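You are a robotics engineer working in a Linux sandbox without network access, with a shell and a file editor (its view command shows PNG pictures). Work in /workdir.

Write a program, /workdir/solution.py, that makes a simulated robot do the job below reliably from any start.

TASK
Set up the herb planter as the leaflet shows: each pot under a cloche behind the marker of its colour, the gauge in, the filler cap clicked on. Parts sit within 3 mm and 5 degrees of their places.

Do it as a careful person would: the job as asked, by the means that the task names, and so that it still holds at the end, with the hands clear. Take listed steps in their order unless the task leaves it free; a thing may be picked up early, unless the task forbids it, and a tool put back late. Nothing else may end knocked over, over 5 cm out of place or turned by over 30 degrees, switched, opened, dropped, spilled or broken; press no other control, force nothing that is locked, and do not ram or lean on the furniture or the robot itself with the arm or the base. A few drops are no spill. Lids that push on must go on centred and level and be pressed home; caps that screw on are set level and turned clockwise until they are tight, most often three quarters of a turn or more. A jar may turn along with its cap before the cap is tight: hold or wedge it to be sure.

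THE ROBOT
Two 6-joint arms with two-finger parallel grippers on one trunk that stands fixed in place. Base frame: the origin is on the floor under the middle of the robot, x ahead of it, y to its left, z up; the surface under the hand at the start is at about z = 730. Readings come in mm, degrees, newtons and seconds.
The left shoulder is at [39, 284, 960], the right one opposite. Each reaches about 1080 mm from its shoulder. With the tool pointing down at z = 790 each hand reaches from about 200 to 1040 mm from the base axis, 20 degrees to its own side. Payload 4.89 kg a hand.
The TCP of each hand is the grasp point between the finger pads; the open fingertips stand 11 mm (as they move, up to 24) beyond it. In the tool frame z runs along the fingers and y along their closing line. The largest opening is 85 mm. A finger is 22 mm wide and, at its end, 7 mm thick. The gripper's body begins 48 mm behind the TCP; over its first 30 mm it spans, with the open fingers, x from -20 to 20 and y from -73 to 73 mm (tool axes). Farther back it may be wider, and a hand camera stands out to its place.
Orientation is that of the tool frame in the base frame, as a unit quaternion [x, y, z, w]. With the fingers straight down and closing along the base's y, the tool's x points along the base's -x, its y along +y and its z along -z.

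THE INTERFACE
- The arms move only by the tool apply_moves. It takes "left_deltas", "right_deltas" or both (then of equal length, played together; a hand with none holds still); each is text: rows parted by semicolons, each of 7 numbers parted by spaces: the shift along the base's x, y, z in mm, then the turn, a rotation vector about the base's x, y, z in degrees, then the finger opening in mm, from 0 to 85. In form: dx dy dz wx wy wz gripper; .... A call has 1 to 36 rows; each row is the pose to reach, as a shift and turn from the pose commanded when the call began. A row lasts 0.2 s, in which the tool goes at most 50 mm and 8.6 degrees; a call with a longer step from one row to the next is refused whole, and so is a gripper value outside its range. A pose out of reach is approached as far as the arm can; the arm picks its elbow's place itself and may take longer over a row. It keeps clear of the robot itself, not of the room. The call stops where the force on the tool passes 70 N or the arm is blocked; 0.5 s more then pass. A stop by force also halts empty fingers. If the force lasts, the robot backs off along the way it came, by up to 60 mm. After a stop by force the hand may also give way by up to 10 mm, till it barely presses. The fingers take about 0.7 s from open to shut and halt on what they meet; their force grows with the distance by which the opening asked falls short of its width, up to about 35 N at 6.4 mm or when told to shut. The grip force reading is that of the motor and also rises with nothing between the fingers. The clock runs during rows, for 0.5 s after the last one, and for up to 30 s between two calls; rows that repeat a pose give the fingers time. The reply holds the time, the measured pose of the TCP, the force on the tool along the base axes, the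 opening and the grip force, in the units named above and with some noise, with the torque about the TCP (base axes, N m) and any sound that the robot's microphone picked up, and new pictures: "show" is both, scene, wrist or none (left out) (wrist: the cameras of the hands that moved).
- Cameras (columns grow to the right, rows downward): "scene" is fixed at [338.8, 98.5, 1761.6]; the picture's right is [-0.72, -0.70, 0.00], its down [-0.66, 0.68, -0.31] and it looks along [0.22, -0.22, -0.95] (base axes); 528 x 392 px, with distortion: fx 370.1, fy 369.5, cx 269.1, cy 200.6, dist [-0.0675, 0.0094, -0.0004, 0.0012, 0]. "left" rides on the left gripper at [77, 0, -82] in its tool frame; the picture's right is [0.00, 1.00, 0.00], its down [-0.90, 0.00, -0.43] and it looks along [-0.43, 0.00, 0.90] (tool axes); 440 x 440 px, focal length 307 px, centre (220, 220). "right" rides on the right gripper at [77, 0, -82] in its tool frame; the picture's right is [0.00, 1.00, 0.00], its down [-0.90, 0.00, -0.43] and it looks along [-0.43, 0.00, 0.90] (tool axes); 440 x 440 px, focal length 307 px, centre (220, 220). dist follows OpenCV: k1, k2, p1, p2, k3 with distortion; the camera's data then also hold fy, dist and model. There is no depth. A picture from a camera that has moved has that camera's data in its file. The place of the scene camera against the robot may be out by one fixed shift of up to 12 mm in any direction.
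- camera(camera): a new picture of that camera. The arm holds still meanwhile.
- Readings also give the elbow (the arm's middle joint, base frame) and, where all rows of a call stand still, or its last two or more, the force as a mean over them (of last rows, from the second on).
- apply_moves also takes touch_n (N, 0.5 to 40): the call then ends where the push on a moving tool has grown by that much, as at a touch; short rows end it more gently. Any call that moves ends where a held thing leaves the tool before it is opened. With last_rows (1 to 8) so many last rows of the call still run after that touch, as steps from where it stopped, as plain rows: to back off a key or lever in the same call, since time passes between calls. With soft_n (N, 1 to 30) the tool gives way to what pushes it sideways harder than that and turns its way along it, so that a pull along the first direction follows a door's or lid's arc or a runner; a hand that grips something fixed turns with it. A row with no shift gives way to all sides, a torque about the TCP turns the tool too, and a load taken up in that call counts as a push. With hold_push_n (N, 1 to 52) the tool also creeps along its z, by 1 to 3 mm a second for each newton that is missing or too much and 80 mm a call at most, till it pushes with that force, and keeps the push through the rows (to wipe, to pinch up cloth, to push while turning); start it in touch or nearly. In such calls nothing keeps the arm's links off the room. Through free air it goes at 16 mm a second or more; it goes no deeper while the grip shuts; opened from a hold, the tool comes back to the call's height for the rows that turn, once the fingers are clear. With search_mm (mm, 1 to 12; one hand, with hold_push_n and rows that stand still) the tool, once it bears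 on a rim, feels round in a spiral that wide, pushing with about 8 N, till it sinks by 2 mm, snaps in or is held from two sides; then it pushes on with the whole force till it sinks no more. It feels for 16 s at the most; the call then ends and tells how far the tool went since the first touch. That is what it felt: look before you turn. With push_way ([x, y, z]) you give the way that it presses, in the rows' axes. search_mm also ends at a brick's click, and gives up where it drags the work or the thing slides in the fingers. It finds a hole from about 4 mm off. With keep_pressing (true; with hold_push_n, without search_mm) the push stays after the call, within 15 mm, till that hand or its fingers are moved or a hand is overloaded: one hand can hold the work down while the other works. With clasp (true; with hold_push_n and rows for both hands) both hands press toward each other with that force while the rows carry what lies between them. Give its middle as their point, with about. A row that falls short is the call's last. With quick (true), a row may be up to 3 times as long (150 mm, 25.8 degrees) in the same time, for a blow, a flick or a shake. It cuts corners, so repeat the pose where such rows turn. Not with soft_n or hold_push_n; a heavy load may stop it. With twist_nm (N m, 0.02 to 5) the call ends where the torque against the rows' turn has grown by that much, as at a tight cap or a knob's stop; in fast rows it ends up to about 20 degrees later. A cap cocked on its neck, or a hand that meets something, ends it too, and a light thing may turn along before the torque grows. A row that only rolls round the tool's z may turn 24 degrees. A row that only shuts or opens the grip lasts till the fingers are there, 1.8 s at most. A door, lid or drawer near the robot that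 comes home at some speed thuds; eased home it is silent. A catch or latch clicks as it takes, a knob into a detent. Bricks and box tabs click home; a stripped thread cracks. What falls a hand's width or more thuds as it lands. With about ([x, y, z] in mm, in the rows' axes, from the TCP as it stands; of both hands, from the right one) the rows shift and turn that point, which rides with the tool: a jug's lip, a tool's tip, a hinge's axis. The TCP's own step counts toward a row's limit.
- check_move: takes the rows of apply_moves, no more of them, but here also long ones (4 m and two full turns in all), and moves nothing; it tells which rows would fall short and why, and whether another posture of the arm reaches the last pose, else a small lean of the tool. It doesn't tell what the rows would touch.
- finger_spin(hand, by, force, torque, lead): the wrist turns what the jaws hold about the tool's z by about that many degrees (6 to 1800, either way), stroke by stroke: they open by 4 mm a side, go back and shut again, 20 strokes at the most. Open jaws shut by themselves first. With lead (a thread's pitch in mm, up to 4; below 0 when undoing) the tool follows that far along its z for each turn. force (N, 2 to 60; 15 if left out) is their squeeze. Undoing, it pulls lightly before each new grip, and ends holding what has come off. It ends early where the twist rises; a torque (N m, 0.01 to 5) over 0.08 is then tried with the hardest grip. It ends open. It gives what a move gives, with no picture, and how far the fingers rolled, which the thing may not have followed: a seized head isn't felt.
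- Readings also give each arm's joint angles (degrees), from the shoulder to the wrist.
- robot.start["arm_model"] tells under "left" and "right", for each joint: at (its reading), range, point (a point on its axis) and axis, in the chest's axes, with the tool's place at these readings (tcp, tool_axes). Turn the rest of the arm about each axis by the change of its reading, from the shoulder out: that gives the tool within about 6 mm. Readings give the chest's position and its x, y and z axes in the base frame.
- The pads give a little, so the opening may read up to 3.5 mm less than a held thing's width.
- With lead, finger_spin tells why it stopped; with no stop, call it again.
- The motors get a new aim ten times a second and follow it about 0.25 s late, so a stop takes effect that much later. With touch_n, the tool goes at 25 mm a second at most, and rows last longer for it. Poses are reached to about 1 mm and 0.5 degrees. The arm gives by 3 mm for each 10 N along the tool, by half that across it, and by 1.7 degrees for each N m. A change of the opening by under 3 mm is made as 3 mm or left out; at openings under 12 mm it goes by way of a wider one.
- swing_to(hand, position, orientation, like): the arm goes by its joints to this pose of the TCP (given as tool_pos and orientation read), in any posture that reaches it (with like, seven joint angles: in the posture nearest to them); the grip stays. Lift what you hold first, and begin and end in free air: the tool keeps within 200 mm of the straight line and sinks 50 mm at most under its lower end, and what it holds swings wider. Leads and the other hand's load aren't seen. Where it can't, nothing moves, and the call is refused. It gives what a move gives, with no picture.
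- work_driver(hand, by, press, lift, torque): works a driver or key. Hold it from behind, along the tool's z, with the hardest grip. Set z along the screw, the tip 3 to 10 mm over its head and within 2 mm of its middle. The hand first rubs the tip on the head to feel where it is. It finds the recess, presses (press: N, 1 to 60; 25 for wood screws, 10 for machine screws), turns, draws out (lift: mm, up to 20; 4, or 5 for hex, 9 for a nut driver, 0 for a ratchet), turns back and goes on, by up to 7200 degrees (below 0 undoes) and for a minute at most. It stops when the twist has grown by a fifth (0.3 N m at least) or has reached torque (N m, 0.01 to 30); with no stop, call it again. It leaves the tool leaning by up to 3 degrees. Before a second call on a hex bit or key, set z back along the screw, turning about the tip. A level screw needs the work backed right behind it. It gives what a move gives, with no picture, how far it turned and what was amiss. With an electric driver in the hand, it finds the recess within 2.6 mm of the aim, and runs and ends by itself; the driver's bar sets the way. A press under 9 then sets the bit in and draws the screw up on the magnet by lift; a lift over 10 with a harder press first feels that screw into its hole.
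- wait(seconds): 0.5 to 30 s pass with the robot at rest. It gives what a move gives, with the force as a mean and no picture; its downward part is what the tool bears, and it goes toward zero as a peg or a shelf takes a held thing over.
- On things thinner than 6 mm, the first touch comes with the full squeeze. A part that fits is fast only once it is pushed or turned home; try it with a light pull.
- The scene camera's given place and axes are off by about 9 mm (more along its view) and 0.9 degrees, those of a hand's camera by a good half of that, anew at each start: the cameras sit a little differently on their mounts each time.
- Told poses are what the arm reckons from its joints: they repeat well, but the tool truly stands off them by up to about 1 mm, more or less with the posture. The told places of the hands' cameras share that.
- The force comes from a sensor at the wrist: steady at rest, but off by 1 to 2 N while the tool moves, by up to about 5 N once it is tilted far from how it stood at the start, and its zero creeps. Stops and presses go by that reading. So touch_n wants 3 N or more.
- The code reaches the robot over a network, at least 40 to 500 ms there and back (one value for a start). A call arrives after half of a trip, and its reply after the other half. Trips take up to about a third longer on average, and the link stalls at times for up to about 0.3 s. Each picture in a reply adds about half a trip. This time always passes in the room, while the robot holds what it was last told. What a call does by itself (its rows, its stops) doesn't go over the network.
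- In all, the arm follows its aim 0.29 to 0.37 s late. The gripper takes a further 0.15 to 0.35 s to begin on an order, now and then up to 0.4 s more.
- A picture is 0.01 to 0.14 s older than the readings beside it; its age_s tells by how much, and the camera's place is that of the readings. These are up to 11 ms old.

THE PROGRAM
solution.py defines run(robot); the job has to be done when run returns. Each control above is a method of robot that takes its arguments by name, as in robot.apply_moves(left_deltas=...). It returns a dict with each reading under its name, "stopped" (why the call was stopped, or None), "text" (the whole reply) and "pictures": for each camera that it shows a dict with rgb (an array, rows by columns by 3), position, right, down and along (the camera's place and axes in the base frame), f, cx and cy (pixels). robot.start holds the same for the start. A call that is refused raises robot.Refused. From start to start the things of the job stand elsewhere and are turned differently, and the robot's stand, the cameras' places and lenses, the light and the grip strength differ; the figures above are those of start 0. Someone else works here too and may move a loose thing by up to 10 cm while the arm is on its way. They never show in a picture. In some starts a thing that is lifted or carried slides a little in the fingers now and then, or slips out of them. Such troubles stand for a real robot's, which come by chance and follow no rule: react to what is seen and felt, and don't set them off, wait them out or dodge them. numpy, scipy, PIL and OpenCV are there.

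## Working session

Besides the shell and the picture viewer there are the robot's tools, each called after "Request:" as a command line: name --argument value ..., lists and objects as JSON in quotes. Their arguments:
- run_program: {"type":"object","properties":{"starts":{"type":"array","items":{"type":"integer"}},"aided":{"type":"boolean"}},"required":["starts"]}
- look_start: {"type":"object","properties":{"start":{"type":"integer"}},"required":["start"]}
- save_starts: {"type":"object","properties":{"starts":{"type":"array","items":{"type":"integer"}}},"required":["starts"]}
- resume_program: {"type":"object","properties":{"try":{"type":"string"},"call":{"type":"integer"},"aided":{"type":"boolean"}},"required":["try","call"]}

Start 0 reads:
time: 0.0
left_tool_pos: [580.1, 205.7, 987.5]
left_orientation: [0.0, 1.0, -0.001, 0.001]
left_contact_force: [0.0, 0.0, 0.0]
left_torque: [0.0, 0.0, 0.0]
left_finger_gap: 85.2
left_finger_force: 0.0
left_joint angles: [8.6, 11.2, 0.0, 100.8, 112.2, 89.9, 8.5]
left_elbow: [141.1, 401.0, 1377.0]
right_tool_pos: [601.5, -263.2, 1070.7]
right_orientation: [0.0, 1.0, 0.0, 0.0]
right_contact_force: [0.0, 0.0, 0.0]
right_torque: [0.0, 0.0, 0.0]
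right_finger_gap: 85.2
right_finger_force: 0.1
right_joint angles: [2.4, 8.3, 0.0, 91.7, 100.0, 90.0, 2.4]
right_elbow: [120.9, -410.0, 1381.1]
chest position: [-0.0, 0.1, 960.0]
chest axes: [[1.0, -0.0002, 0.0], [0.0002, 1.0, 0.0], [0.0, 0.0, 1.0]]
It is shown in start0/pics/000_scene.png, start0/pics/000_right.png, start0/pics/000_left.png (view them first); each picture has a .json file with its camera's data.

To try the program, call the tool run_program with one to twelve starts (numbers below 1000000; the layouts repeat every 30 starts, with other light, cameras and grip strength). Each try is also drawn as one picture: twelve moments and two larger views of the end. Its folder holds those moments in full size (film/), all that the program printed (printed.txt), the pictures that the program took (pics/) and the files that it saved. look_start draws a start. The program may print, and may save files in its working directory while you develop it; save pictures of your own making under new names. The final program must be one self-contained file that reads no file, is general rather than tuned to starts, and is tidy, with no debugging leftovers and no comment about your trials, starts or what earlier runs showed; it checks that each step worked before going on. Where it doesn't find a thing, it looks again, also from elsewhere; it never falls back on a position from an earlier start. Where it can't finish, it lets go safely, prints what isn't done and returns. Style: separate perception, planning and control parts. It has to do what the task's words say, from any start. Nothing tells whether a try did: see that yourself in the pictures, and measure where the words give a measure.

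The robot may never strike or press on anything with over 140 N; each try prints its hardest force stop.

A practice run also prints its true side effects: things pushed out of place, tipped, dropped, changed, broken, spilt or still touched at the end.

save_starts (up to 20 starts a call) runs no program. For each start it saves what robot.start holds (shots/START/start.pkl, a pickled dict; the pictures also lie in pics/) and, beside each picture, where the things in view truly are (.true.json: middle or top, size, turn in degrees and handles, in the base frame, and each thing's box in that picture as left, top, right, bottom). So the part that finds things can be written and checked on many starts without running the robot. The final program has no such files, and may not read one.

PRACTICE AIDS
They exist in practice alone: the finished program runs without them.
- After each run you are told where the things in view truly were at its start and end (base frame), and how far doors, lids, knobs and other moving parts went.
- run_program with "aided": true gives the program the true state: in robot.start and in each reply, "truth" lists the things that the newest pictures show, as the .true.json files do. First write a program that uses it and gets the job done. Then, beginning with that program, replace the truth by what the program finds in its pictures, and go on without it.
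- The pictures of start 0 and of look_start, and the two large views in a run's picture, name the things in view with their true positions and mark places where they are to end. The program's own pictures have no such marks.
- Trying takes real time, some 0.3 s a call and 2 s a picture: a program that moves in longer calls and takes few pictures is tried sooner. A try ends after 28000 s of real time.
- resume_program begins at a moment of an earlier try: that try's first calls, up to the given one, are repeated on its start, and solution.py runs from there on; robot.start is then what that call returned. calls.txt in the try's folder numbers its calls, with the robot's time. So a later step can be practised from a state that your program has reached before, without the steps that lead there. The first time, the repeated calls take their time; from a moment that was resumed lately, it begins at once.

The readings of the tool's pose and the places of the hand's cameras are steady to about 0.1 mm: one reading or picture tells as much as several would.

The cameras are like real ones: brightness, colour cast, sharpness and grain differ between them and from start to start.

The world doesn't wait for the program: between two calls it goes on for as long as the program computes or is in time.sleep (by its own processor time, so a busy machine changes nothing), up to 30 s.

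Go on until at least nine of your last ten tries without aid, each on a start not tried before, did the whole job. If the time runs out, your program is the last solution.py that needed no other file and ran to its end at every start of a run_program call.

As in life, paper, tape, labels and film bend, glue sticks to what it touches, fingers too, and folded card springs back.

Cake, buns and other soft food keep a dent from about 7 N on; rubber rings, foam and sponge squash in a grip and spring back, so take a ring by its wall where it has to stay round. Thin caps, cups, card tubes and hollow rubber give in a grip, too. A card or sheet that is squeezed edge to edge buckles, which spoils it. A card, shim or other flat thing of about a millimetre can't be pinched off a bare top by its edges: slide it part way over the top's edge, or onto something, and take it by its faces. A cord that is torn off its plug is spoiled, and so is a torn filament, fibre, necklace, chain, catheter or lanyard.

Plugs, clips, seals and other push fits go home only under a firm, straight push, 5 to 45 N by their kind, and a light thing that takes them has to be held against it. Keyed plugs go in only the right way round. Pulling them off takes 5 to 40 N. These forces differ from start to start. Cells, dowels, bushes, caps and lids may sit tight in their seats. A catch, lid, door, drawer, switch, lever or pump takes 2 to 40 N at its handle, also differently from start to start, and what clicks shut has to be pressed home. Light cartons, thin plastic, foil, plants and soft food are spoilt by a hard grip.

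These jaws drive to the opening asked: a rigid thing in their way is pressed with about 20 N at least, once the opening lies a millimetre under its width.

```bash
cd /workdir; ls -laR . | head -50; cat start0/pics/*.json; nproc; free -g; python3 -c "import cv2, scipy, numpy; print(cv2.__version__, scipy.__version__, numpy.__version__)"
```

```text
.:
total 16
drwxr-xr-x  4 agent agent 4096 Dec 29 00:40 .
drwxr-xr-x 22 root  root  4096 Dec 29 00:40 ..
drwxr-xr-x  2 agent agent 4096 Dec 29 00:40 pics
drwxr-xr-x  3 agent agent 4096 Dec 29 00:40 start0

./pics:
total 8
drwxr-xr-x 2 agent agent 4096 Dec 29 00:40 .
drwxr-xr-x 4 agent agent 4096 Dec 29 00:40 ..

./start0:
total 12
drwxr-xr-x 3 agent agent 4096 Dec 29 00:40 .
drwxr-xr-x 4 agent agent 4096 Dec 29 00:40 ..
drwxr-xr-x 2 agent agent 4096 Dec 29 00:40 pics

./start0/pics:
total 860
drwxr-xr-x 2 agent agent   4096 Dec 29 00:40 .
drwxr-xr-x 3 agent agent   4096 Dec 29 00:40 ..
-rw-r--r-- 1 agent agent    194 Jan  1  1970 000_left.json
-rw-r--r-- 1 agent agent 261706 Jan  1  1970 000_left.png
-rw-r--r-- 1 agent agent    193 Jan  1  1970 000_right.json
-rw-r--r-- 1 agent agent 262728 Jan  1  1970 000_right.png
-rw-r--r-- 1 agent agent    275 Jan  1  1970 000_scene.json
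-rw-r--r-- 1 agent agent 330609 Jan  1  1970 000_scene.png
{"position": [503.3, 205.6, 1069.2], "right": [0.0009, 1.0, -0.001], "down": [0.9016, -0.0004, 0.4326], "along": [0.4326, -0.0013, -0.9016], "f": 307.3, "cx": 220.0, "cy": 220.0, "age_s": 0.038}{"position": [524.5, -263.0, 1152.4], "right": [0.0006, 1.0, 0.0002], "down": [0.902, -0.0007, 0.4317], "along": [0.4317, -0.0001, -0.902], "f": 307.3, "cx": 220.0, "cy": 220.0, "age_s": 0.025}{"position": [338.8, 98.5, 1761.6], "right": [-0.7169, -0.6972, 0.0], "down": [-0.6627, 0.6814, -0.3106], "along": [0.2165, -0.2226, -0.9506], "f": 370.1, "cx": 269.1, "cy": 200.6, "fy": 369.5, "dist": [-0.0675, 0.0094, -0.0004, 0.0012, 0], "model": "radial", "age_s": 0.019}2
               total        used        free      shared  buff/cache   available
Mem:               3           0           3           0           0           3
Swap:              0           0           0
4.12.0 1.16.1 2.3.5
```

View /workdir/start0/pics/000_scene.png

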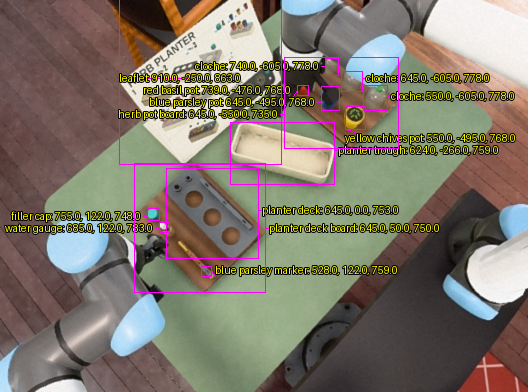

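View /workdir/start0/pics/000_right.png

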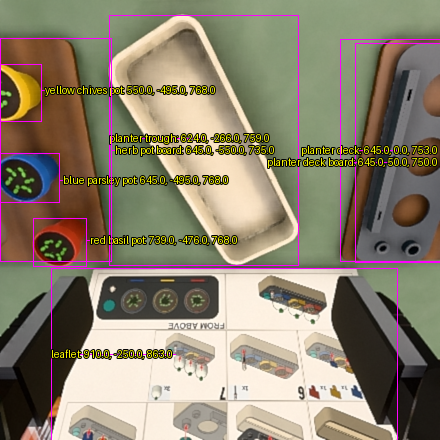

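View /workdir/start0/pics/000_left.png

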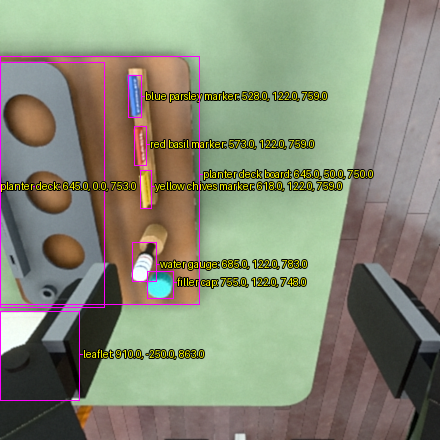

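Request:
save_starts --starts '[0,1,2,3,4,5,6,7,8,9,10,11,12,13,14,15,16,17,18,19]'

```text
shots/0: start.pkl, pics/000_scene.true.json, pics/000_right.true.json, pics/000_left.true.json
shots/1: start.pkl, pics/000_scene.true.json, pics/000_right.true.json, pics/000_left.true.json
shots/2: start.pkl, pics/000_scene.true.json, pics/000_right.true.json, pics/000_left.true.json
shots/3: start.pkl, pics/000_scene.true.json, pics/000_right.true.json, pics/000_left.true.json
shots/4: start.pkl, pics/000_scene.true.json, pics/000_right.true.json, pics/000_left.true.json
shots/5: start.pkl, pics/000_scene.true.json, pics/000_right.true.json, pics/000_left.true.json
shots/6: start.pkl, pics/000_scene.true.json, pics/000_right.true.json, pics/000_left.true.json
shots/7: start.pkl, pics/000_scene.true.json, pics/000_right.true.json, pics/000_left.true.json
shots/8: start.pkl, pics/000_scene.true.json, pics/000_right.true.json, pics/000_left.true.json
shots/9: start.pkl, pics/000_scene.true.json, pics/000_right.true.json, pics/000_left.true.json
shots/10: start.pkl, pics/000_scene.true.json, pics/000_right.true.json, pics/000_left.true.json
shots/11: start.pkl, pics/000_scene.true.json, pics/000_right.true.json, pics/000_left.true.json
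shots/12: start.pkl, pics/000_scene.true.json, pics/000_right.true.json, pics/000_left.true.json
shots/13: start.pkl, pics/000_scene.true.json, pics/000_right.true.json, pics/000_left.true.json
shots/14: start.pkl, pics/000_scene.true.json, pics/000_right.true.json, pics/000_left.true.json
shots/15: start.pkl, pics/000_scene.true.json, pics/000_right.true.json, pics/000_left.true.json
shots/16: start.pkl, pics/000_scene.true.json, pics/000_right.true.json, pics/000_left.true.json
shots/17: start.pkl, pics/000_scene.true.json, pics/000_right.true.json, pics/000_left.true.json
shots/18: start.pkl, pics/000_scene.true.json, pics/000_right.true.json, pics/000_left.true.json
shots/19: start.pkl, pics/000_scene.true.json, pics/000_right.true.json, pics/000_left.true.json
```

Request:
look_start --start 1

```text
time: 0.0
left_tool_pos: [578.1, 344.0, 981.6]
left_orientation: [0.0, 1.0, 0.0, 0.001]
left_contact_force: [0.0, 0.0, 0.0]
left_torque: [0.0, 0.0, 0.0]
left_finger_gap: 85.2
left_finger_force: 0.1
left_joint angles: [-6.5, 6.4, 0.0, 107.5, 114.0, 90.0, -6.4]
left_elbow: [108.1, 418.1, 1382.1]
right_tool_pos: [530.2, -182.0, 1066.5]
right_orientation: [0.0, 1.0, 0.0, 0.0]
right_contact_force: [0.0, 0.0, 0.0]
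right_torque: [0.0, 0.0, 0.0]
right_finger_gap: 85.2
right_finger_force: 0.1
right_joint angles: [12.1, 3.4, 0.0, 97.8, 101.2, 90.0, 12.1]
right_elbow: [83.1, -408.0, 1384.0]
chest position: [-0.1, -0.0, 960.0]
chest axes: [[1.0, 0.0, 0.0], [0.0, 1.0, 0.0], [0.0, 0.0, 1.0]]
pictures: runs/002_start1/pics/000_scene.png, runs/002_start1/pics/000_right.png, runs/002_start1/pics/000_left.png
```

```bash
cd /workdir; cat shots/0/pics/000_scene.true.json; echo; cat shots/0/pics/000_left.true.json; echo; python3 -c "
import pickle
s=pickle.load(open('shots/0/start.pkl','rb'))
for k,v in s.items():
    if k=='pictures':
        for c,p in v.items(): print(c,{a:(b if a!='rgb' else b.shape) for a,b in p.items()})
    else: print(k,repr(v))
"
```

```text
{"time_s": 0.0, "things": [{"name": "planter trough", "centre": [624.0, -266.0, 759.0], "size": [290.0, 110.0, 58.0], "yaw": -151.0, "tilt": 0, "foot_top_z": [730.0, 788.0], "box": [230, 122, 334, 184]}, {"name": "planter deck", "centre": [645.0, 0.0, 753.0], "size": [290.0, 110.0, 27.0], "yaw": 0.0, "tilt": 0, "foot_top_z": [740.0, 767.0], "box": [166, 168, 258, 258]}, {"name": "red basil pot", "centre": [739.0, -476.0, 768.0], "size": [56.0, 56.0, 56.0], "yaw": -42.0, "tilt": 0, "foot_top_z": [740.0, 796.0], "box": [297, 85, 308, 95]}, {"name": "red basil marker", "centre": [573.0, 122.0, 759.0], "size": [34.0, 3.0, 37.0], "yaw": 0.0, "tilt": 0, "foot_top_z": [741.0, 778.0]}, {"name": "cloche", "centre": [550.0, -605.0, 778.0], "size": [65.0, 65.0, 76.0], "yaw": -90.0, "tilt": 0, "foot_top_z": [740.0, 816.0], "box": [363, 85, 387, 110]}, {"name": "yellow chives pot", "centre": [550.0, -495.0, 768.0], "size": [56.0, 56.0, 56.0], "yaw": -90.0, "tilt": 0, "foot_top_z": [740.0, 796.0], "box": [345, 106, 365, 129]}, {"name": "yellow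 chives marker", "centre": [618.0, 122.0, 759.0], "size": [34.0, 3.0, 37.0], "yaw": 0.0, "tilt": 0, "foot_top_z": [741.0, 778.0]}, {"name": "cloche", "centre": [645.0, -605.0, 778.0], "size": [65.0, 65.0, 76.0], "yaw": -90.0, "tilt": 0, "foot_top_z": [740.0, 816.0], "box": [341, 71, 362, 91]}, {"name": "blue parsley pot", "centre": [645.0, -495.0, 768.0], "size": [56.0, 56.0, 56.0], "yaw": -90.0, "tilt": 0, "foot_top_z": [740.0, 796.0], "box": [321, 86, 339, 110]}, {"name": "blue parsley marker", "centre": [528.0, 122.0, 759.0], "size": [34.0, 3.0, 37.0], "yaw": 0.0, "tilt": 0, "foot_top_z": [741.0, 778.0], "box": [201, 266, 211, 276]}, {"name": "cloche", "centre": [740.0, -605.0, 778.0], "size": [65.0, 65.0, 76.0], "yaw": -90.0, "tilt": 0, "foot_top_z": [740.0, 816.0], "box": [325, 58, 338, 75]}, {"name": "water gauge", "centre": [685.0, 122.0, 783.0], "size": [18.0, 18.0, 87.0], "yaw": -90.0, "tilt": 0, "foot_top_z": [740.0, 827.0], "box": [159, 222, 169, 232]}, {"name": "filler cap", "centre": [755.0, 122.0, 748.0], "size": [30.0, 30.0, 17.0], "yaw": -90.0, "tilt": 0, "foot_top_z": [740.0, 757.0], "box": [147, 208, 159, 220]}, {"name": "planter deck board", "centre": [645.0, 50.0, 750.0], "size": [240.0, 300.0, 40.0], "yaw": -90.0, "tilt": 0, "foot_top_z": [730.0, 770.0], "box": [134, 163, 265, 292]}, {"name": "leaflet", "centre": [910.0, -250.0, 863.0], "size": [420.0, 193.0, 265.0], "yaw": -90.0, "tilt": 0, "foot_top_z": [730.0, 995.0], "box": [119, -8, 281, 164]}, {"name": "herb pot board", "centre": [645.0, -550.0, 735.0], "size": [240.0, 300.0, 10.0], "yaw": -90.0, "tilt": 0, "foot_top_z": [730.0, 740.0], "box": [284, 57, 398, 148]}]}
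{"time_s": 0.0, "things": [{"name": "planter trough", "centre": [624.0, -266.0, 759.0], "size": [290.0, 110.0, 58.0], "yaw": -151.0, "tilt": 0, "foot_top_z": [730.0, 788.0]}, {"name": "planter deck", "centre": [645.0, 0.0, 753.0], "size": [290.0, 110.0, 27.0], "yaw": 0.0, "tilt": 0, "foot_top_z": [740.0, 767.0], "box": [0, 62, 104, 307]}, {"name": "red basil pot", "centre": [739.0, -476.0, 768.0], "size": [56.0, 56.0, 56.0], "yaw": -42.0, "tilt": 0, "foot_top_z": [740.0, 796.0]}, {"name": "red basil marker", "centre": [573.0, 122.0, 759.0], "size": [34.0, 3.0, 37.0], "yaw": 0.0, "tilt": 0, "foot_top_z": [741.0, 778.0], "box": [134, 126, 146, 165]}, {"name": "cloche", "centre": [550.0, -605.0, 778.0], "size": [65.0, 65.0, 76.0], "yaw": -90.0, "tilt": 0, "foot_top_z": [740.0, 816.0]}, {"name": "yellow chives pot", "centre": [550.0, -495.0, 768.0], "size": [56.0, 56.0, 56.0], "yaw": -90.0, "tilt": 0, "foot_top_z": [740.0, 796.0]}, {"name": "yellow chives marker", "centre": [618.0, 122.0, 759.0], "size": [34.0, 3.0, 37.0], "yaw": 0.0, "tilt": 0, "foot_top_z": [741.0, 778.0], "box": [140, 170, 151, 208]}, {"name": "cloche", "centre": [645.0, -605.0, 778.0], "size": [65.0, 65.0, 76.0], "yaw": -90.0, "tilt": 0, "foot_top_z": [740.0, 816.0]}, {"name": "blue parsley pot", "centre": [645.0, -495.0, 768.0], "size": [56.0, 56.0, 56.0], "yaw": -90.0, "tilt": 0, "foot_top_z": [740.0, 796.0]}, {"name": "blue parsley marker", "centre": [528.0, 122.0, 759.0], "size": [34.0, 3.0, 37.0], "yaw": 0.0, "tilt": 0, "foot_top_z": [741.0, 778.0], "box": [128, 75, 141, 117]}, {"name": "cloche", "centre": [740.0, -605.0, 778.0], "size": [65.0, 65.0, 76.0], "yaw": -90.0, "tilt": 0, "foot_top_z": [740.0, 816.0]}, {"name": "water gauge", "centre": [685.0, 122.0, 783.0], "size": [18.0, 18.0, 87.0], "yaw":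 -90.0, "tilt": 0, "foot_top_z": [740.0, 827.0], "box": [132, 242, 156, 281]}, {"name": "filler cap", "centre": [755.0, 122.0, 748.0], "size": [30.0, 30.0, 17.0], "yaw": -90.0, "tilt": 0, "foot_top_z": [740.0, 757.0], "box": [147, 271, 173, 298]}, {"name": "planter deck board", "centre": [645.0, 50.0, 750.0], "size": [240.0, 300.0, 40.0], "yaw": -90.0, "tilt": 0, "foot_top_z": [730.0, 770.0], "box": [0, 56, 199, 304]}, {"name": "leaflet", "centre": [910.0, -250.0, 863.0], "size": [420.0, 193.0, 265.0], "yaw": -90.0, "tilt": 0, "foot_top_z": [730.0, 995.0], "box": [0, 311, 79, 400]}, {"name": "herb pot board", "centre": [645.0, -550.0, 735.0], "size": [240.0, 300.0, 10.0], "yaw": -90.0, "tilt": 0, "foot_top_z": [730.0, 740.0]}]}
stopped None
text 'time: 0.0\nleft_tool_pos: [580.1, 205.7, 987.5]\nleft_orientation: [0.0, 1.0, -0.001, 0.001]\nleft_contact_force: [0.0, 0.0, 0.0]\nleft_torque: [0.0, 0.0, 0.0]\nleft_finger_gap: 85.2\nleft_finger_force: 0.0\nleft_joint angles: [8.6, 11.2, 0.0, 100.8, 112.2, 89.9, 8.5]\nleft_elbow: [141.1, 401.0, 1377.0]\nright_tool_pos: [601.5, -263.2, 1070.7]\nright_orientation: [0.0, 1.0, 0.0, 0.0]\nright_contact_force: [0.0, 0.0, 0.0]\nright_torque: [0.0, 0.0, 0.0]\nright_finger_gap: 85.2\nright_finger_force: 0.1\nright_joint angles: [2.4, 8.3, 0.0, 91.7, 100.0, 90.0, 2.4]\nright_elbow: [120.9, -410.0, 1381.1]\nchest position: [-0.0, 0.1, 960.0]\nchest axes: [[1.0, -0.0002, 0.0], [0.0002, 1.0, 0.0], [0.0, 0.0, 1.0]]'
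time 0.0
left_tool_pos [580.1, 205.7, 987.5]
left_orientation [0.0, 1.0, -0.001, 0.001]
left_contact_force [0.0, 0.0, 0.0]
left_torque [0.0, 0.0, 0.0]
left_finger_gap 85.2
left_finger_force 0.0
left_joint angles [8.6, 11.2, 0.0, 100.8, 112.2, 89.9, 8.5]
left_elbow [141.1, 401.0, 1377.0]
right_tool_pos [601.5, -263.2, 1070.7]
right_orientation [0.0, 1.0, 0.0, 0.0]
right_contact_force [0.0, 0.0, 0.0]
right_torque [0.0, 0.0, 0.0]
right_finger_gap 85.2
right_finger_force 0.1
right_joint angles [2.4, 8.3, 0.0, 91.7, 100.0, 90.0, 2.4]
right_elbow [120.9, -410.0, 1381.1]
chest position [-0.0, 0.1, 960.0]
chest axes [[1.0, -0.0002, 0.0], [0.0002, 1.0, 0.0], [0.0, 0.0, 1.0]]
scene {'position': array([ 338.8,   98.5, 1761.6]), 'right': array([-0.7169, -0.6972,  0.    ]), 'down': array([-0.6627,  0.6814, -0.3106]), 'along': array([ 0.2165, -0.2226, -0.9506]), 'f': 370.1, 'cx': 269.1, 'cy': 200.6, 'fy': 369.5, 'dist': array([-0.0675,  0.0094, -0.0004,  0.0012,  0.    ]), 'model': 'radial', 'age_s': 0.019, 'rgb': (392, 528, 3)}
right {'position': array([ 524.5, -263. , 1152.4]), 'right': array([6.e-04, 1.e+00, 2.e-04]), 'down': array([ 9.020e-01, -7.000e-04,  4.317e-01]), 'along': array([ 4.317e-01, -1.000e-04, -9.020e-01]), 'f': 307.3, 'cx': 220.0, 'cy': 220.0, 'age_s': 0.025, 'rgb': (440, 440, 3)}
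left {'position': array([ 503.3,  205.6, 1069.2]), 'right': array([ 9.e-04,  1.e+00, -1.e-03]), 'down': array([ 9.016e-01, -4.000e-04,  4.326e-01]), 'along': array([ 0.4326, -0.0013, -0.9016]), 'f': 307.3, 'cx': 220.0, 'cy': 220.0, 'age_s': 0.038, 'rgb': (440, 440, 3)}
arm_model {'left': {'at': [8.58, 11.24, 0.0, 100.85, 112.16, 89.94, 8.55], 'range': [[-170.0, 170.0], [-95.0, 112.0], [0.0, 0.0], [2.0, 164.0], [-66.0, 273.0], [-170.0, 170.0], [-175.0, 175.0]], 'point': [[60.0, 420.0, 0.0], [39.4, 283.5, 0.0], [39.4, 283.5, 0.0], [140.9, 400.7, 416.9], [500.0, 346.6, 269.5], [481.1, 221.0, 269.5], [580.1, 206.0, 169.6]], 'axis': [[0.0, 0.0, -1.0], [0.1491, 0.9888, 0.0], [0.0, 0.0, 0.0], [0.1491, 0.9888, 0.0], [-0.1491, -0.9888, 0.0], [0.9888, -0.1491, 0.0012], [-0.0011, 0.0012, 1.0]], 'slides': [False, False, False, False, False, False, False], 'tcp': [580.2, 205.8, 27.5], 'tool_axes': [[-1.0, 0.0005, -0.0011], [0.0005, 1.0, -0.0012], [0.0011, -0.0012, -1.0]]}, 'right': {'at': [2.41, 8.31, 0.0, 91.66, 99.99, 90.0, 2.43], 'range': [[-170.0, 170.0], [-95.0, 112.0], [0.0, 0.0], [2.0, 164.0], [-66.0, 273.0], [-170.0, 170.0], [-175.0, 175.0]], 'point': [[60.0, -420.0, 0.0], [54.2, -282.1, 0.0], [54.2, -282.1, 0.0], [121.1, -410.4, 420.5], [506.8, -394.2, 352.6], [501.5, -267.3, 352.6], [601.4, -263.1, 252.6]], 'axis': [[0.0, 0.0, 1.0], [-0.042, 0.9991, 0.0], [0.0, 0.0, 0.0], [-0.042, 0.9991, 0.0], [0.042, -0.9991, 0.0], [-0.9991, -0.042, -0.0002], [0.0002, 0.0001, -1.0]], 'slides': [False, False, False, False, False, False, False], 'tcp': [601.5, -263.1, 110.6], 'tool_axes': [[-1.0, 0.0004, -0.0002], [0.0004, 1.0, 0.0001], [0.0002, 0.0001, -1.0]]}}
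```

View /workdir/runs/002_start1/pics/000_scene.png

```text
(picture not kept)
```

```bash
cd /workdir; python3 -c "
import json,pickle
for s in range(20):
    t=json.load(open(f'shots/{s}/pics/000_scene.true.json'))['things']
    st=pickle.load(open(f'shots/{s}/start.pkl','rb'))
    print('---',s,st['left_tool_pos'],st['right_tool_pos'],st['pictures']['scene']['position'],st['pictures']['scene']['f'],st['pictures']['left']['f'],st['pictures']['right']['f'],st['pictures']['scene']['rgb'].shape,st['pictures']['left']['rgb'].shape, st['chest position'], [k for k in st['pictures']['left']])
    print('; '.join(f\"{x['name']} {x['centre']} {x['yaw']}\".replace('.0','') for x in t))
"
python3 -c "
import pickle,cv2,numpy as np
ims=[pickle.load(open(f'/workdir/shots/{s}/start.pkl','rb'))['pictures']['scene']['rgb'] for s in range(20)]
for k in range(2):
    rows=[np.hstack(ims[k*9+i*3:k*9+i*3+3]) for i in range(3)]
    cv2.imwrite(f'/workdir/pics/scenes{k}.png',np.vstack(rows)[:,:,::-1])
"
```

```text
--- 0 [580.1, 205.7, 987.5] [601.5, -263.2, 1070.7] [ 338.8   98.5 1761.6] 370.1 307.3 307.3 (392, 528, 3) (440, 440, 3) [-0.0, 0.1, 960.0] ['position', 'right', 'down', 'along', 'f', 'cx', 'cy', 'age_s', 'rgb']
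planter trough [624, -266, 759] -151; planter deck [645, 0, 753] 0; red basil pot [739, -476, 768] -42; red basil marker [573, 122, 759] 0; cloche [550, -605, 778] -90; yellow chives pot [550, -495, 768] -90; yellow chives marker [618, 122, 759] 0; cloche [645, -605, 778] -90; blue parsley pot [645, -495, 768] -90; blue parsley marker [528, 122, 759] 0; cloche [740, -605, 778] -90; water gauge [685, 122, 783] -90; filler cap [755, 122, 748] -90; planter deck board [645, 50, 750] -90; leaflet [910, -250, 863] -90; herb pot board [645, -550, 735] -90
--- 1 [578.1, 344.0, 981.6] [530.2, -182.0, 1066.5] [ 445.1 -373.4 1811.5] 427.4 307.3 307.3 (392, 528, 3) (440, 440, 3) [-0.1, -0.0, 960.0] ['position', 'right', 'down', 'along', 'f', 'cx', 'cy', 'age_s', 'rgb']
planter trough [792, -223, 759] 142; planter deck [795, 50, 753] 0; red basil pot [879, -430, 768] -21; red basil marker [723, 172, 759] 0; cloche [700, -555, 778] -90; yellow chives pot [700, -445, 768] -90; yellow chives marker [768, 172, 759] 0; cloche [794, -543, 778] 136; blue parsley pot [795, -445, 768] -90; blue parsley marker [678, 172, 759] 0; cloche [890, -555, 778] -90; water gauge [835, 172, 783] -90; filler cap [909, 160, 748] 83; planter deck board [795, 100, 750] -90
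--- 2 [650.3, 296.5, 1000.0] [659.3, -215.0, 1021.0] [ 500.7  -76.4 1832.5] 430.4 307.3 307.3 (392, 528, 3) (440, 440, 3) [-0.0, 0.1, 960.0] ['position', 'right', 'down', 'along', 'f', 'cx', 'cy', 'age_s', 'rgb']
planter trough [764, -174, 759] -175; planter deck [744, 53, 753] -6; red basil pot [890, -445, 768] -90; red basil marker [720, 186, 759] -2; cloche [690, -557, 778] -18; yellow chives pot [700, -445, 768] -90; yellow chives marker [765, 185, 759] -2; cloche [782, -553, 778] -90; blue parsley pot [788, -430, 768] 144; blue parsley marker [675, 188, 759] -2; cloche [890, -555, 778] -90; water gauge [832, 182, 783] -92; filler cap [902, 179, 748] -92; planter deck board [789, 112, 750] -92; herb pot board [795, -500, 735] -90; leaflet [1060, -200, 863] -90
--- 3 [547.7, 411.4, 1000.7] [557.5, -57.4, 1006.9] [ 494.5  194.  1814.6] 361.0 307.3 307.3 (392, 528, 3) (440, 440, 3) [0.1, -0.1, 959.9] ['position', 'right', 'down', 'along', 'f', 'cx', 'cy', 'age_s', 'rgb']
planter trough [711, -91, 759] -46; planter deck [792, 172, 753] -2; red basil pot [870, -331, 768] -73; red basil marker [724, 296, 759] -2; cloche [700, -455, 778] -90; yellow chives pot [700, -345, 768] -90; yellow chives marker [769, 294, 759] -2; cloche [795, -455, 778] -90; blue parsley pot [782, -338, 768] -173; blue parsley marker [679, 297, 759] -2; cloche [890, -455, 778] -90; water gauge [836, 292, 783] -92; filler cap [906, 290, 748] -92; planter deck board [793, 222, 750] -92
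--- 4 [545.4, 265.0, 1007.7] [551.6, -99.1, 1004.9] [ 351.8 -211.6 2131. ] 498.8 307.3 307.3 (392, 528, 3) (440, 440, 3) [0.0, -0.0, 960.0] ['position', 'right', 'down', 'along', 'f', 'cx', 'cy', 'age_s', 'rgb']
planter trough [721, -153, 759] -42; planter deck [763, 111, 753] 2; red basil pot [885, -420, 768] -96; red basil marker [723, 222, 759] 0; cloche [684, -509, 778] -96; yellow chives pot [696, -400, 768] -96; yellow chives marker [768, 222, 759] 0; cloche [778, -519, 778] -96; blue parsley pot [790, -410, 768] -96; blue parsley marker [678, 222, 759] 0; cloche [873, -530, 778] -96; water gauge [835, 222, 783] -90; filler cap [887, 222, 748] -94; planter deck board [795, 150, 750] -90
--- 5 [656.7, 457.2, 1026.2] [527.0, -191.7, 1040.5] [ 264.5 -419.5 2181.9] 498.8 307.3 307.3 (392, 528, 3) (440, 440, 3) [0.1, 0.2, 960.1] ['position', 'right', 'down', 'along', 'f', 'cx', 'cy', 'age_s', 'rgb']
planter trough [609, -209, 759] 177; planter deck [695, 103, 753] 0; red basil pot [786, -402, 768] -92; red basil marker [624, 226, 759] 0; cloche [593, -506, 778] -92; yellow chives pot [596, -396, 768] -92; yellow chives marker [669, 225, 759] 0; cloche [688, -509, 778] -92; blue parsley pot [691, -399, 768] -92; blue parsley marker [579, 226, 759] 0; cloche [802, -510, 778] -38; water gauge [736, 225, 783] -90; filler cap [795, 232, 748] 147; planter deck board [696, 153, 750] -90; herb pot board [690, -454, 735] -92
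--- 6 [602.0, 336.8, 1073.4] [618.3, -192.1, 998.6] [ 558.8  481.  1622.4] 492.7 307.3 307.3 (392, 528, 3) (440, 440, 3) [-0.2, -0.2, 960.1] ['position', 'right', 'down', 'along', 'f', 'cx', 'cy', 'age_s', 'rgb']
planter trough [840, -153, 759] 114; planter deck [846, 99, 753] -1; red basil pot [940, -395, 768] -90; red basil marker [775, 221, 759] -1; cloche [759, -507, 778] -177; yellow chives pot [750, -395, 768] -90; yellow chives marker [820, 221, 759] -1; cloche [845, -505, 778] -90; blue parsley pot [858, -399, 768] 33; blue parsley marker [730, 222, 759] -1; cloche [940, -505, 778] -90; water gauge [887, 220, 783] -91; filler cap [957, 219, 748] -91; herb pot board [845, -450, 735] -90
--- 7 [617.1, 263.3, 1016.7] [613.1, -308.6, 999.7] [ 395.9 -400.2 1820.8] 430.1 307.3 307.3 (392, 528, 3) (440, 440, 3) [0.0, -0.1, 960.1] ['position', 'right', 'down', 'along', 'f', 'cx', 'cy', 'age_s', 'rgb']
planter trough [691, -254, 759] 137; planter deck [695, 0, 753] 0; red basil pot [790, -495, 768] -90; red basil marker [623, 122, 759] 0; cloche [600, -605, 778] -90; yellow chives pot [600, -495, 768] -90; yellow chives marker [668, 122, 759] 0; cloche [695, -605, 778] -90; blue parsley pot [709, -498, 768] -11; blue parsley marker [578, 122, 759] 0; cloche [790, -605, 778] -90; water gauge [735, 122, 783] -90; filler cap [823, 138, 748] -2; planter deck board [695, 50, 750] -90; herb pot board [695, -550, 735] -90; leaflet [960, -250, 863] -90
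--- 8 [690.3, 347.2, 1067.2] [635.6, -166.8, 1018.5] [ 327.4 -791.7 1489.3] 494.6 307.3 307.3 (392, 528, 3) (440, 440, 3) [0.0, -0.2, 959.9] ['position', 'right', 'down', 'along', 'f', 'cx', 'cy', 'age_s', 'rgb']
planter trough [594, -152, 759] -42; planter deck [695, 100, 753] 0; red basil pot [790, -395, 768] -90; red basil marker [623, 222, 759] 0; cloche [600, -505, 778] -90; yellow chives pot [600, -395, 768] -90; yellow chives marker [668, 222, 759] 0; cloche [695, -505, 778] -90; blue parsley pot [695, -395, 768] -90; blue parsley marker [578, 222, 759] 0; cloche [790, -505, 778] -90; water gauge [735, 222, 783] -90; filler cap [805, 222, 748] -90; leaflet [960, -150, 863] -90; planter deck board [695, 150, 750] -90; herb pot board [695, -450, 735] -90
--- 9 [587.1, 368.7, 1055.1] [531.6, -179.3, 1071.6] [ 434.5 -281.5 1824.1] 425.8 307.3 307.3 (392, 528, 3) (440, 440, 3) [0.0, -0.2, 960.2] ['position', 'right', 'down', 'along', 'f', 'cx', 'cy', 'age_s', 'rgb']
planter trough [679, -157, 759] 101; planter deck [745, 100, 753] 0; red basil pot [840, -395, 768] -90; red basil marker [673, 222, 759] 0; cloche [650, -505, 778] -90; yellow chives pot [650, -395, 768] -90; yellow chives marker [718, 222, 759] 0; cloche [746, -488, 778] -135; blue parsley pot [745, -395, 768] -90; blue parsley marker [628, 222, 759] 0; cloche [840, -505, 778] -90; water gauge [785, 222, 783] -90; filler cap [852, 203, 748] -176; planter deck board [745, 150, 750] -90
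--- 10 [689.4, 397.8, 1065.6] [648.9, -192.2, 987.6] [ 268.7  480.6 1627.2] 441.0 307.3 307.3 (392, 528, 3) (440, 440, 3) [-0.1, -0.0, 959.9] ['position', 'right', 'down', 'along', 'f', 'cx', 'cy', 'age_s', 'rgb']
planter trough [651, -111, 759] 12; planter deck [695, 150, 753] 0; red basil pot [793, -362, 768] 84; red basil marker [623, 272, 759] 0; cloche [600, -455, 778] -90; yellow chives pot [600, -345, 768] -90; yellow chives marker [668, 272, 759] 0; cloche [695, -455, 778] -90; blue parsley pot [708, -335, 768] -124; blue parsley marker [578, 272, 759] 0; cloche [790, -455, 778] -90; water gauge [735, 272, 783] -90; filler cap [811, 253, 748] 85; herb pot board [695, -400, 735] -90; leaflet [959, -124, 863] -90; planter deck board [695, 200, 750] -90
--- 11 [611.9, 285.2, 1032.6] [622.1, -336.9, 1088.2] [ 549.1  141.7 1799.1] 378.9 307.3 307.3 (392, 528, 3) (440, 440, 3) [0.3, -0.0, 960.2] ['position', 'right', 'down', 'along', 'f', 'cx', 'cy', 'age_s', 'rgb']
planter trough [817, -245, 759] -90; planter deck [845, 0, 753] 0; red basil pot [932, -507, 768] 92; red basil marker [773, 122, 759] 0; cloche [750, -605, 778] -90; yellow chives pot [750, -495, 768] -90; yellow chives marker [818, 122, 759] 0; cloche [845, -605, 778] -90; blue parsley pot [845, -495, 768] -90; blue parsley marker [728, 122, 759] 0; cloche [940, -605, 778] -90; water gauge [885, 122, 783] -90; filler cap [973, 104, 748] -137; planter deck board [845, 50, 750] -90
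--- 12 [661.3, 262.2, 1073.7] [588.6, -262.3, 1082.7] [ 446.5 -476.6 1799.9] 411.4 307.3 307.3 (392, 528, 3) (440, 440, 3) [0.2, 0.0, 959.9] ['position', 'right', 'down', 'along', 'f', 'cx', 'cy', 'age_s', 'rgb']
planter trough [725, -218, 759] -10; planter deck [716, -25, 753] -14; red basil pot [840, -495, 768] -90; red basil marker [670, 112, 759] 1; cloche [650, -605, 778] -90; yellow chives pot [647, -477, 768] -78; yellow chives marker [715, 113, 759] 1; cloche [745, -605, 778] -90; blue parsley pot [745, -495, 768] -90; blue parsley marker [625, 111, 759] 1; cloche [840, -605, 778] -90; water gauge [782, 114, 783] -89; filler cap [838, 122, 748] 142; planter deck board [744, 41, 750] -89
--- 13 [533.7, 171.0, 1052.3] [550.4, -269.5, 1059.4] [ 511.3 -218.7 1797.2] 449.0 307.3 307.3 (392, 528, 3) (440, 440, 3) [0.0, -0.1, 960.0] ['position', 'right', 'down', 'along', 'f', 'cx', 'cy', 'age_s', 'rgb']
planter trough [758, -251, 759] 69; planter deck [846, 7, 753] 1; red basil pot [940, -495, 768] -90; red basil marker [771, 128, 759] 1; cloche [750, -605, 778] -90; yellow chives pot [750, -495, 768] -90; yellow chives marker [816, 128, 759] 1; cloche [834, -596, 778] -9; blue parsley pot [838, -479, 768] -91; blue parsley marker [726, 127, 759] 1; cloche [940, -605, 778] -90; water gauge [883, 130, 783] -89; filler cap [953, 131, 748] -89
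--- 14 [609.7, 291.0, 1018.9] [605.3, -229.6, 1053.5] [ 464.7 -298.8 1853.3] 429.5 307.3 307.3 (392, 528, 3) (440, 440, 3) [-0.2, 0.0, 959.9] ['position', 'right', 'down', 'along', 'f', 'cx', 'cy', 'age_s', 'rgb']
planter trough [648, -271, 759] 38; planter deck [745, 0, 753] 0; red basil pot [840, -495, 768] -90; red basil marker [673, 122, 759] 0; cloche [650, -605, 778] -90; yellow chives pot [650, -495, 768] -90; yellow chives marker [718, 122, 759] 0; cloche [745, -605, 778] -90; blue parsley pot [746, -471, 768] -17; blue parsley marker [628, 122, 759] 0; cloche [840, -605, 778] -90; water gauge [785, 122, 783] -90; filler cap [855, 122, 748] -90; planter deck board [745, 50, 750] -90
--- 15 [582.4, 367.4, 993.3] [608.4, -179.5, 984.3] [ 171.  -224.4 2152. ] 498.8 307.3 307.3 (392, 528, 3) (440, 440, 3) [-0.3, 0.1, 960.0] ['position', 'right', 'down', 'along', 'f', 'cx', 'cy', 'age_s', 'rgb']
planter trough [637, -130, 759] -4; planter deck [745, 50, 753] 0; red basil pot [835, -462, 768] -95; red basil marker [673, 172, 759] 0; cloche [637, -556, 778] -95; yellow chives pot [646, -447, 768] -95; yellow chives marker [718, 172, 759] 0; cloche [728, -549, 778] -149; blue parsley pot [740, -454, 768] -95; blue parsley marker [628, 172, 759] 0; cloche [826, -571, 778] -95; water gauge [785, 172, 783] -90; filler cap [855, 172, 748] -90; planter deck board [745, 100, 750] -90; leaflet [1010, -200, 863] -90; herb pot board [736, -509, 735] -95
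--- 16 [512.3, 379.1, 1004.4] [547.4, -120.5, 1071.2] [ 300.3 -810.  1413.5] 422.5 307.3 307.3 (392, 528, 3) (440, 440, 3) [-0.1, 0.2, 959.9] ['position', 'right', 'down', 'along', 'f', 'cx', 'cy', 'age_s', 'rgb']
planter trough [576, -111, 759] 41; planter deck [598, 158, 753] -3; red basil pot [737, -353, 768] -92; red basil marker [573, 272, 759] 0; cloche [543, -456, 778] -92; yellow chives pot [547, -346, 768] -92; yellow chives marker [618, 272, 759] 0; cloche [638, -460, 778] -92; blue parsley pot [642, -350, 768] -92; blue parsley marker [528, 272, 759] 0; cloche [733, -463, 778] -92; water gauge [685, 272, 783] -90; filler cap [755, 272, 748] -90; planter deck board [645, 200, 750] -90; leaflet [910, -100, 863] -90
--- 17 [541.0, 146.7, 1043.3] [577.3, -323.3, 1064.4] [ 327.6 -175.4 2142.6] 498.8 307.3 307.3 (392, 528, 3) (440, 440, 3) [-0.1, 0.0, 960.1] ['position', 'right', 'down', 'along', 'f', 'cx', 'cy', 'age_s', 'rgb']
planter trough [736, -256, 759] -22; planter deck [745, -50, 753] 0; red basil pot [834, -558, 768] -98; red basil marker [673, 72, 759] 0; cloche [631, -641, 778] -98; yellow chives pot [646, -532, 768] -98; yellow chives marker [718, 72, 759] 0; cloche [725, -654, 778] -98; blue parsley pot [744, -526, 768] -123; blue parsley marker [628, 72, 759] 0; cloche [820, -667, 778] -98; water gauge [785, 72, 783] -90; filler cap [855, 72, 748] -90; planter deck board [745, 0, 750] -90
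--- 18 [650.6, 251.1, 1087.9] [552.4, -244.9, 1054.7] [ 387.3  -89.3 1823.9] 409.1 307.3 307.3 (392, 528, 3) (440, 440, 3) [0.1, 0.0, 960.0] ['position', 'right', 'down', 'along', 'f', 'cx', 'cy', 'age_s', 'rgb']
planter trough [698, -284, 759] 29; planter deck [795, -50, 753] 0; red basil pot [885, -527, 768] 29; red basil marker [723, 72, 759] 0; cloche [700, -655, 778] -90; yellow chives pot [700, -545, 768] -90; yellow chives marker [768, 72, 759] 0; cloche [795, -655, 778] -90; blue parsley pot [795, -545, 768] -90; blue parsley marker [678, 72, 759] 0; cloche [890, -655, 778] -90; water gauge [835, 72, 783] -90; filler cap [888, 59, 748] -96
--- 19 [610.7, 224.4, 1039.1] [633.8, -375.0, 993.1] [ 472.8 -334.5 1823.8] 437.0 307.3 307.3 (392, 528, 3) (440, 440, 3) [-0.1, -0.1, 959.9] ['position', 'right', 'down', 'along', 'f', 'cx', 'cy', 'age_s', 'rgb']
planter trough [832, -282, 759] -18; planter deck [845, -50, 753] 0; red basil pot [935, -545, 768] -88; red basil marker [773, 72, 759] 0; cloche [748, -660, 778] -88; yellow chives pot [752, -532, 768] 20; yellow chives marker [818, 72, 759] 0; cloche [843, -658, 778] -88; blue parsley pot [840, -548, 768] -88; blue parsley marker [728, 72, 759] 0; cloche [938, -655, 778] -88; water gauge [885, 72, 783] -90; filler cap [955, 72, 748] -90; herb pot board [841, -603, 735] -88; planter deck board [845, 0, 750] -90
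```

Request:
save_starts --starts '[20,21,22,23,24,25,26,27,28,29]'

```text
shots/20: start.pkl, pics/000_scene.true.json, pics/000_right.true.json, pics/000_left.true.json
shots/21: start.pkl, pics/000_scene.true.json, pics/000_right.true.json, pics/000_left.true.json
shots/22: start.pkl, pics/000_scene.true.json, pics/000_right.true.json, pics/000_left.true.json
shots/23: start.pkl, pics/000_scene.true.json, pics/000_right.true.json, pics/000_left.true.json
shots/24: start.pkl, pics/000_scene.true.json, pics/000_right.true.json, pics/000_left.true.json
shots/25: start.pkl, pics/000_scene.true.json, pics/000_right.true.json, pics/000_left.true.json
shots/26: start.pkl, pics/000_scene.true.json, pics/000_right.true.json, pics/000_left.true.json
shots/27: start.pkl, pics/000_scene.true.json, pics/000_right.true.json, pics/000_left.true.json
shots/28: start.pkl, pics/000_scene.true.json, pics/000_right.true.json, pics/000_left.true.json
shots/29: start.pkl, pics/000_scene.true.json, pics/000_right.true.json, pics/000_left.true.json
```

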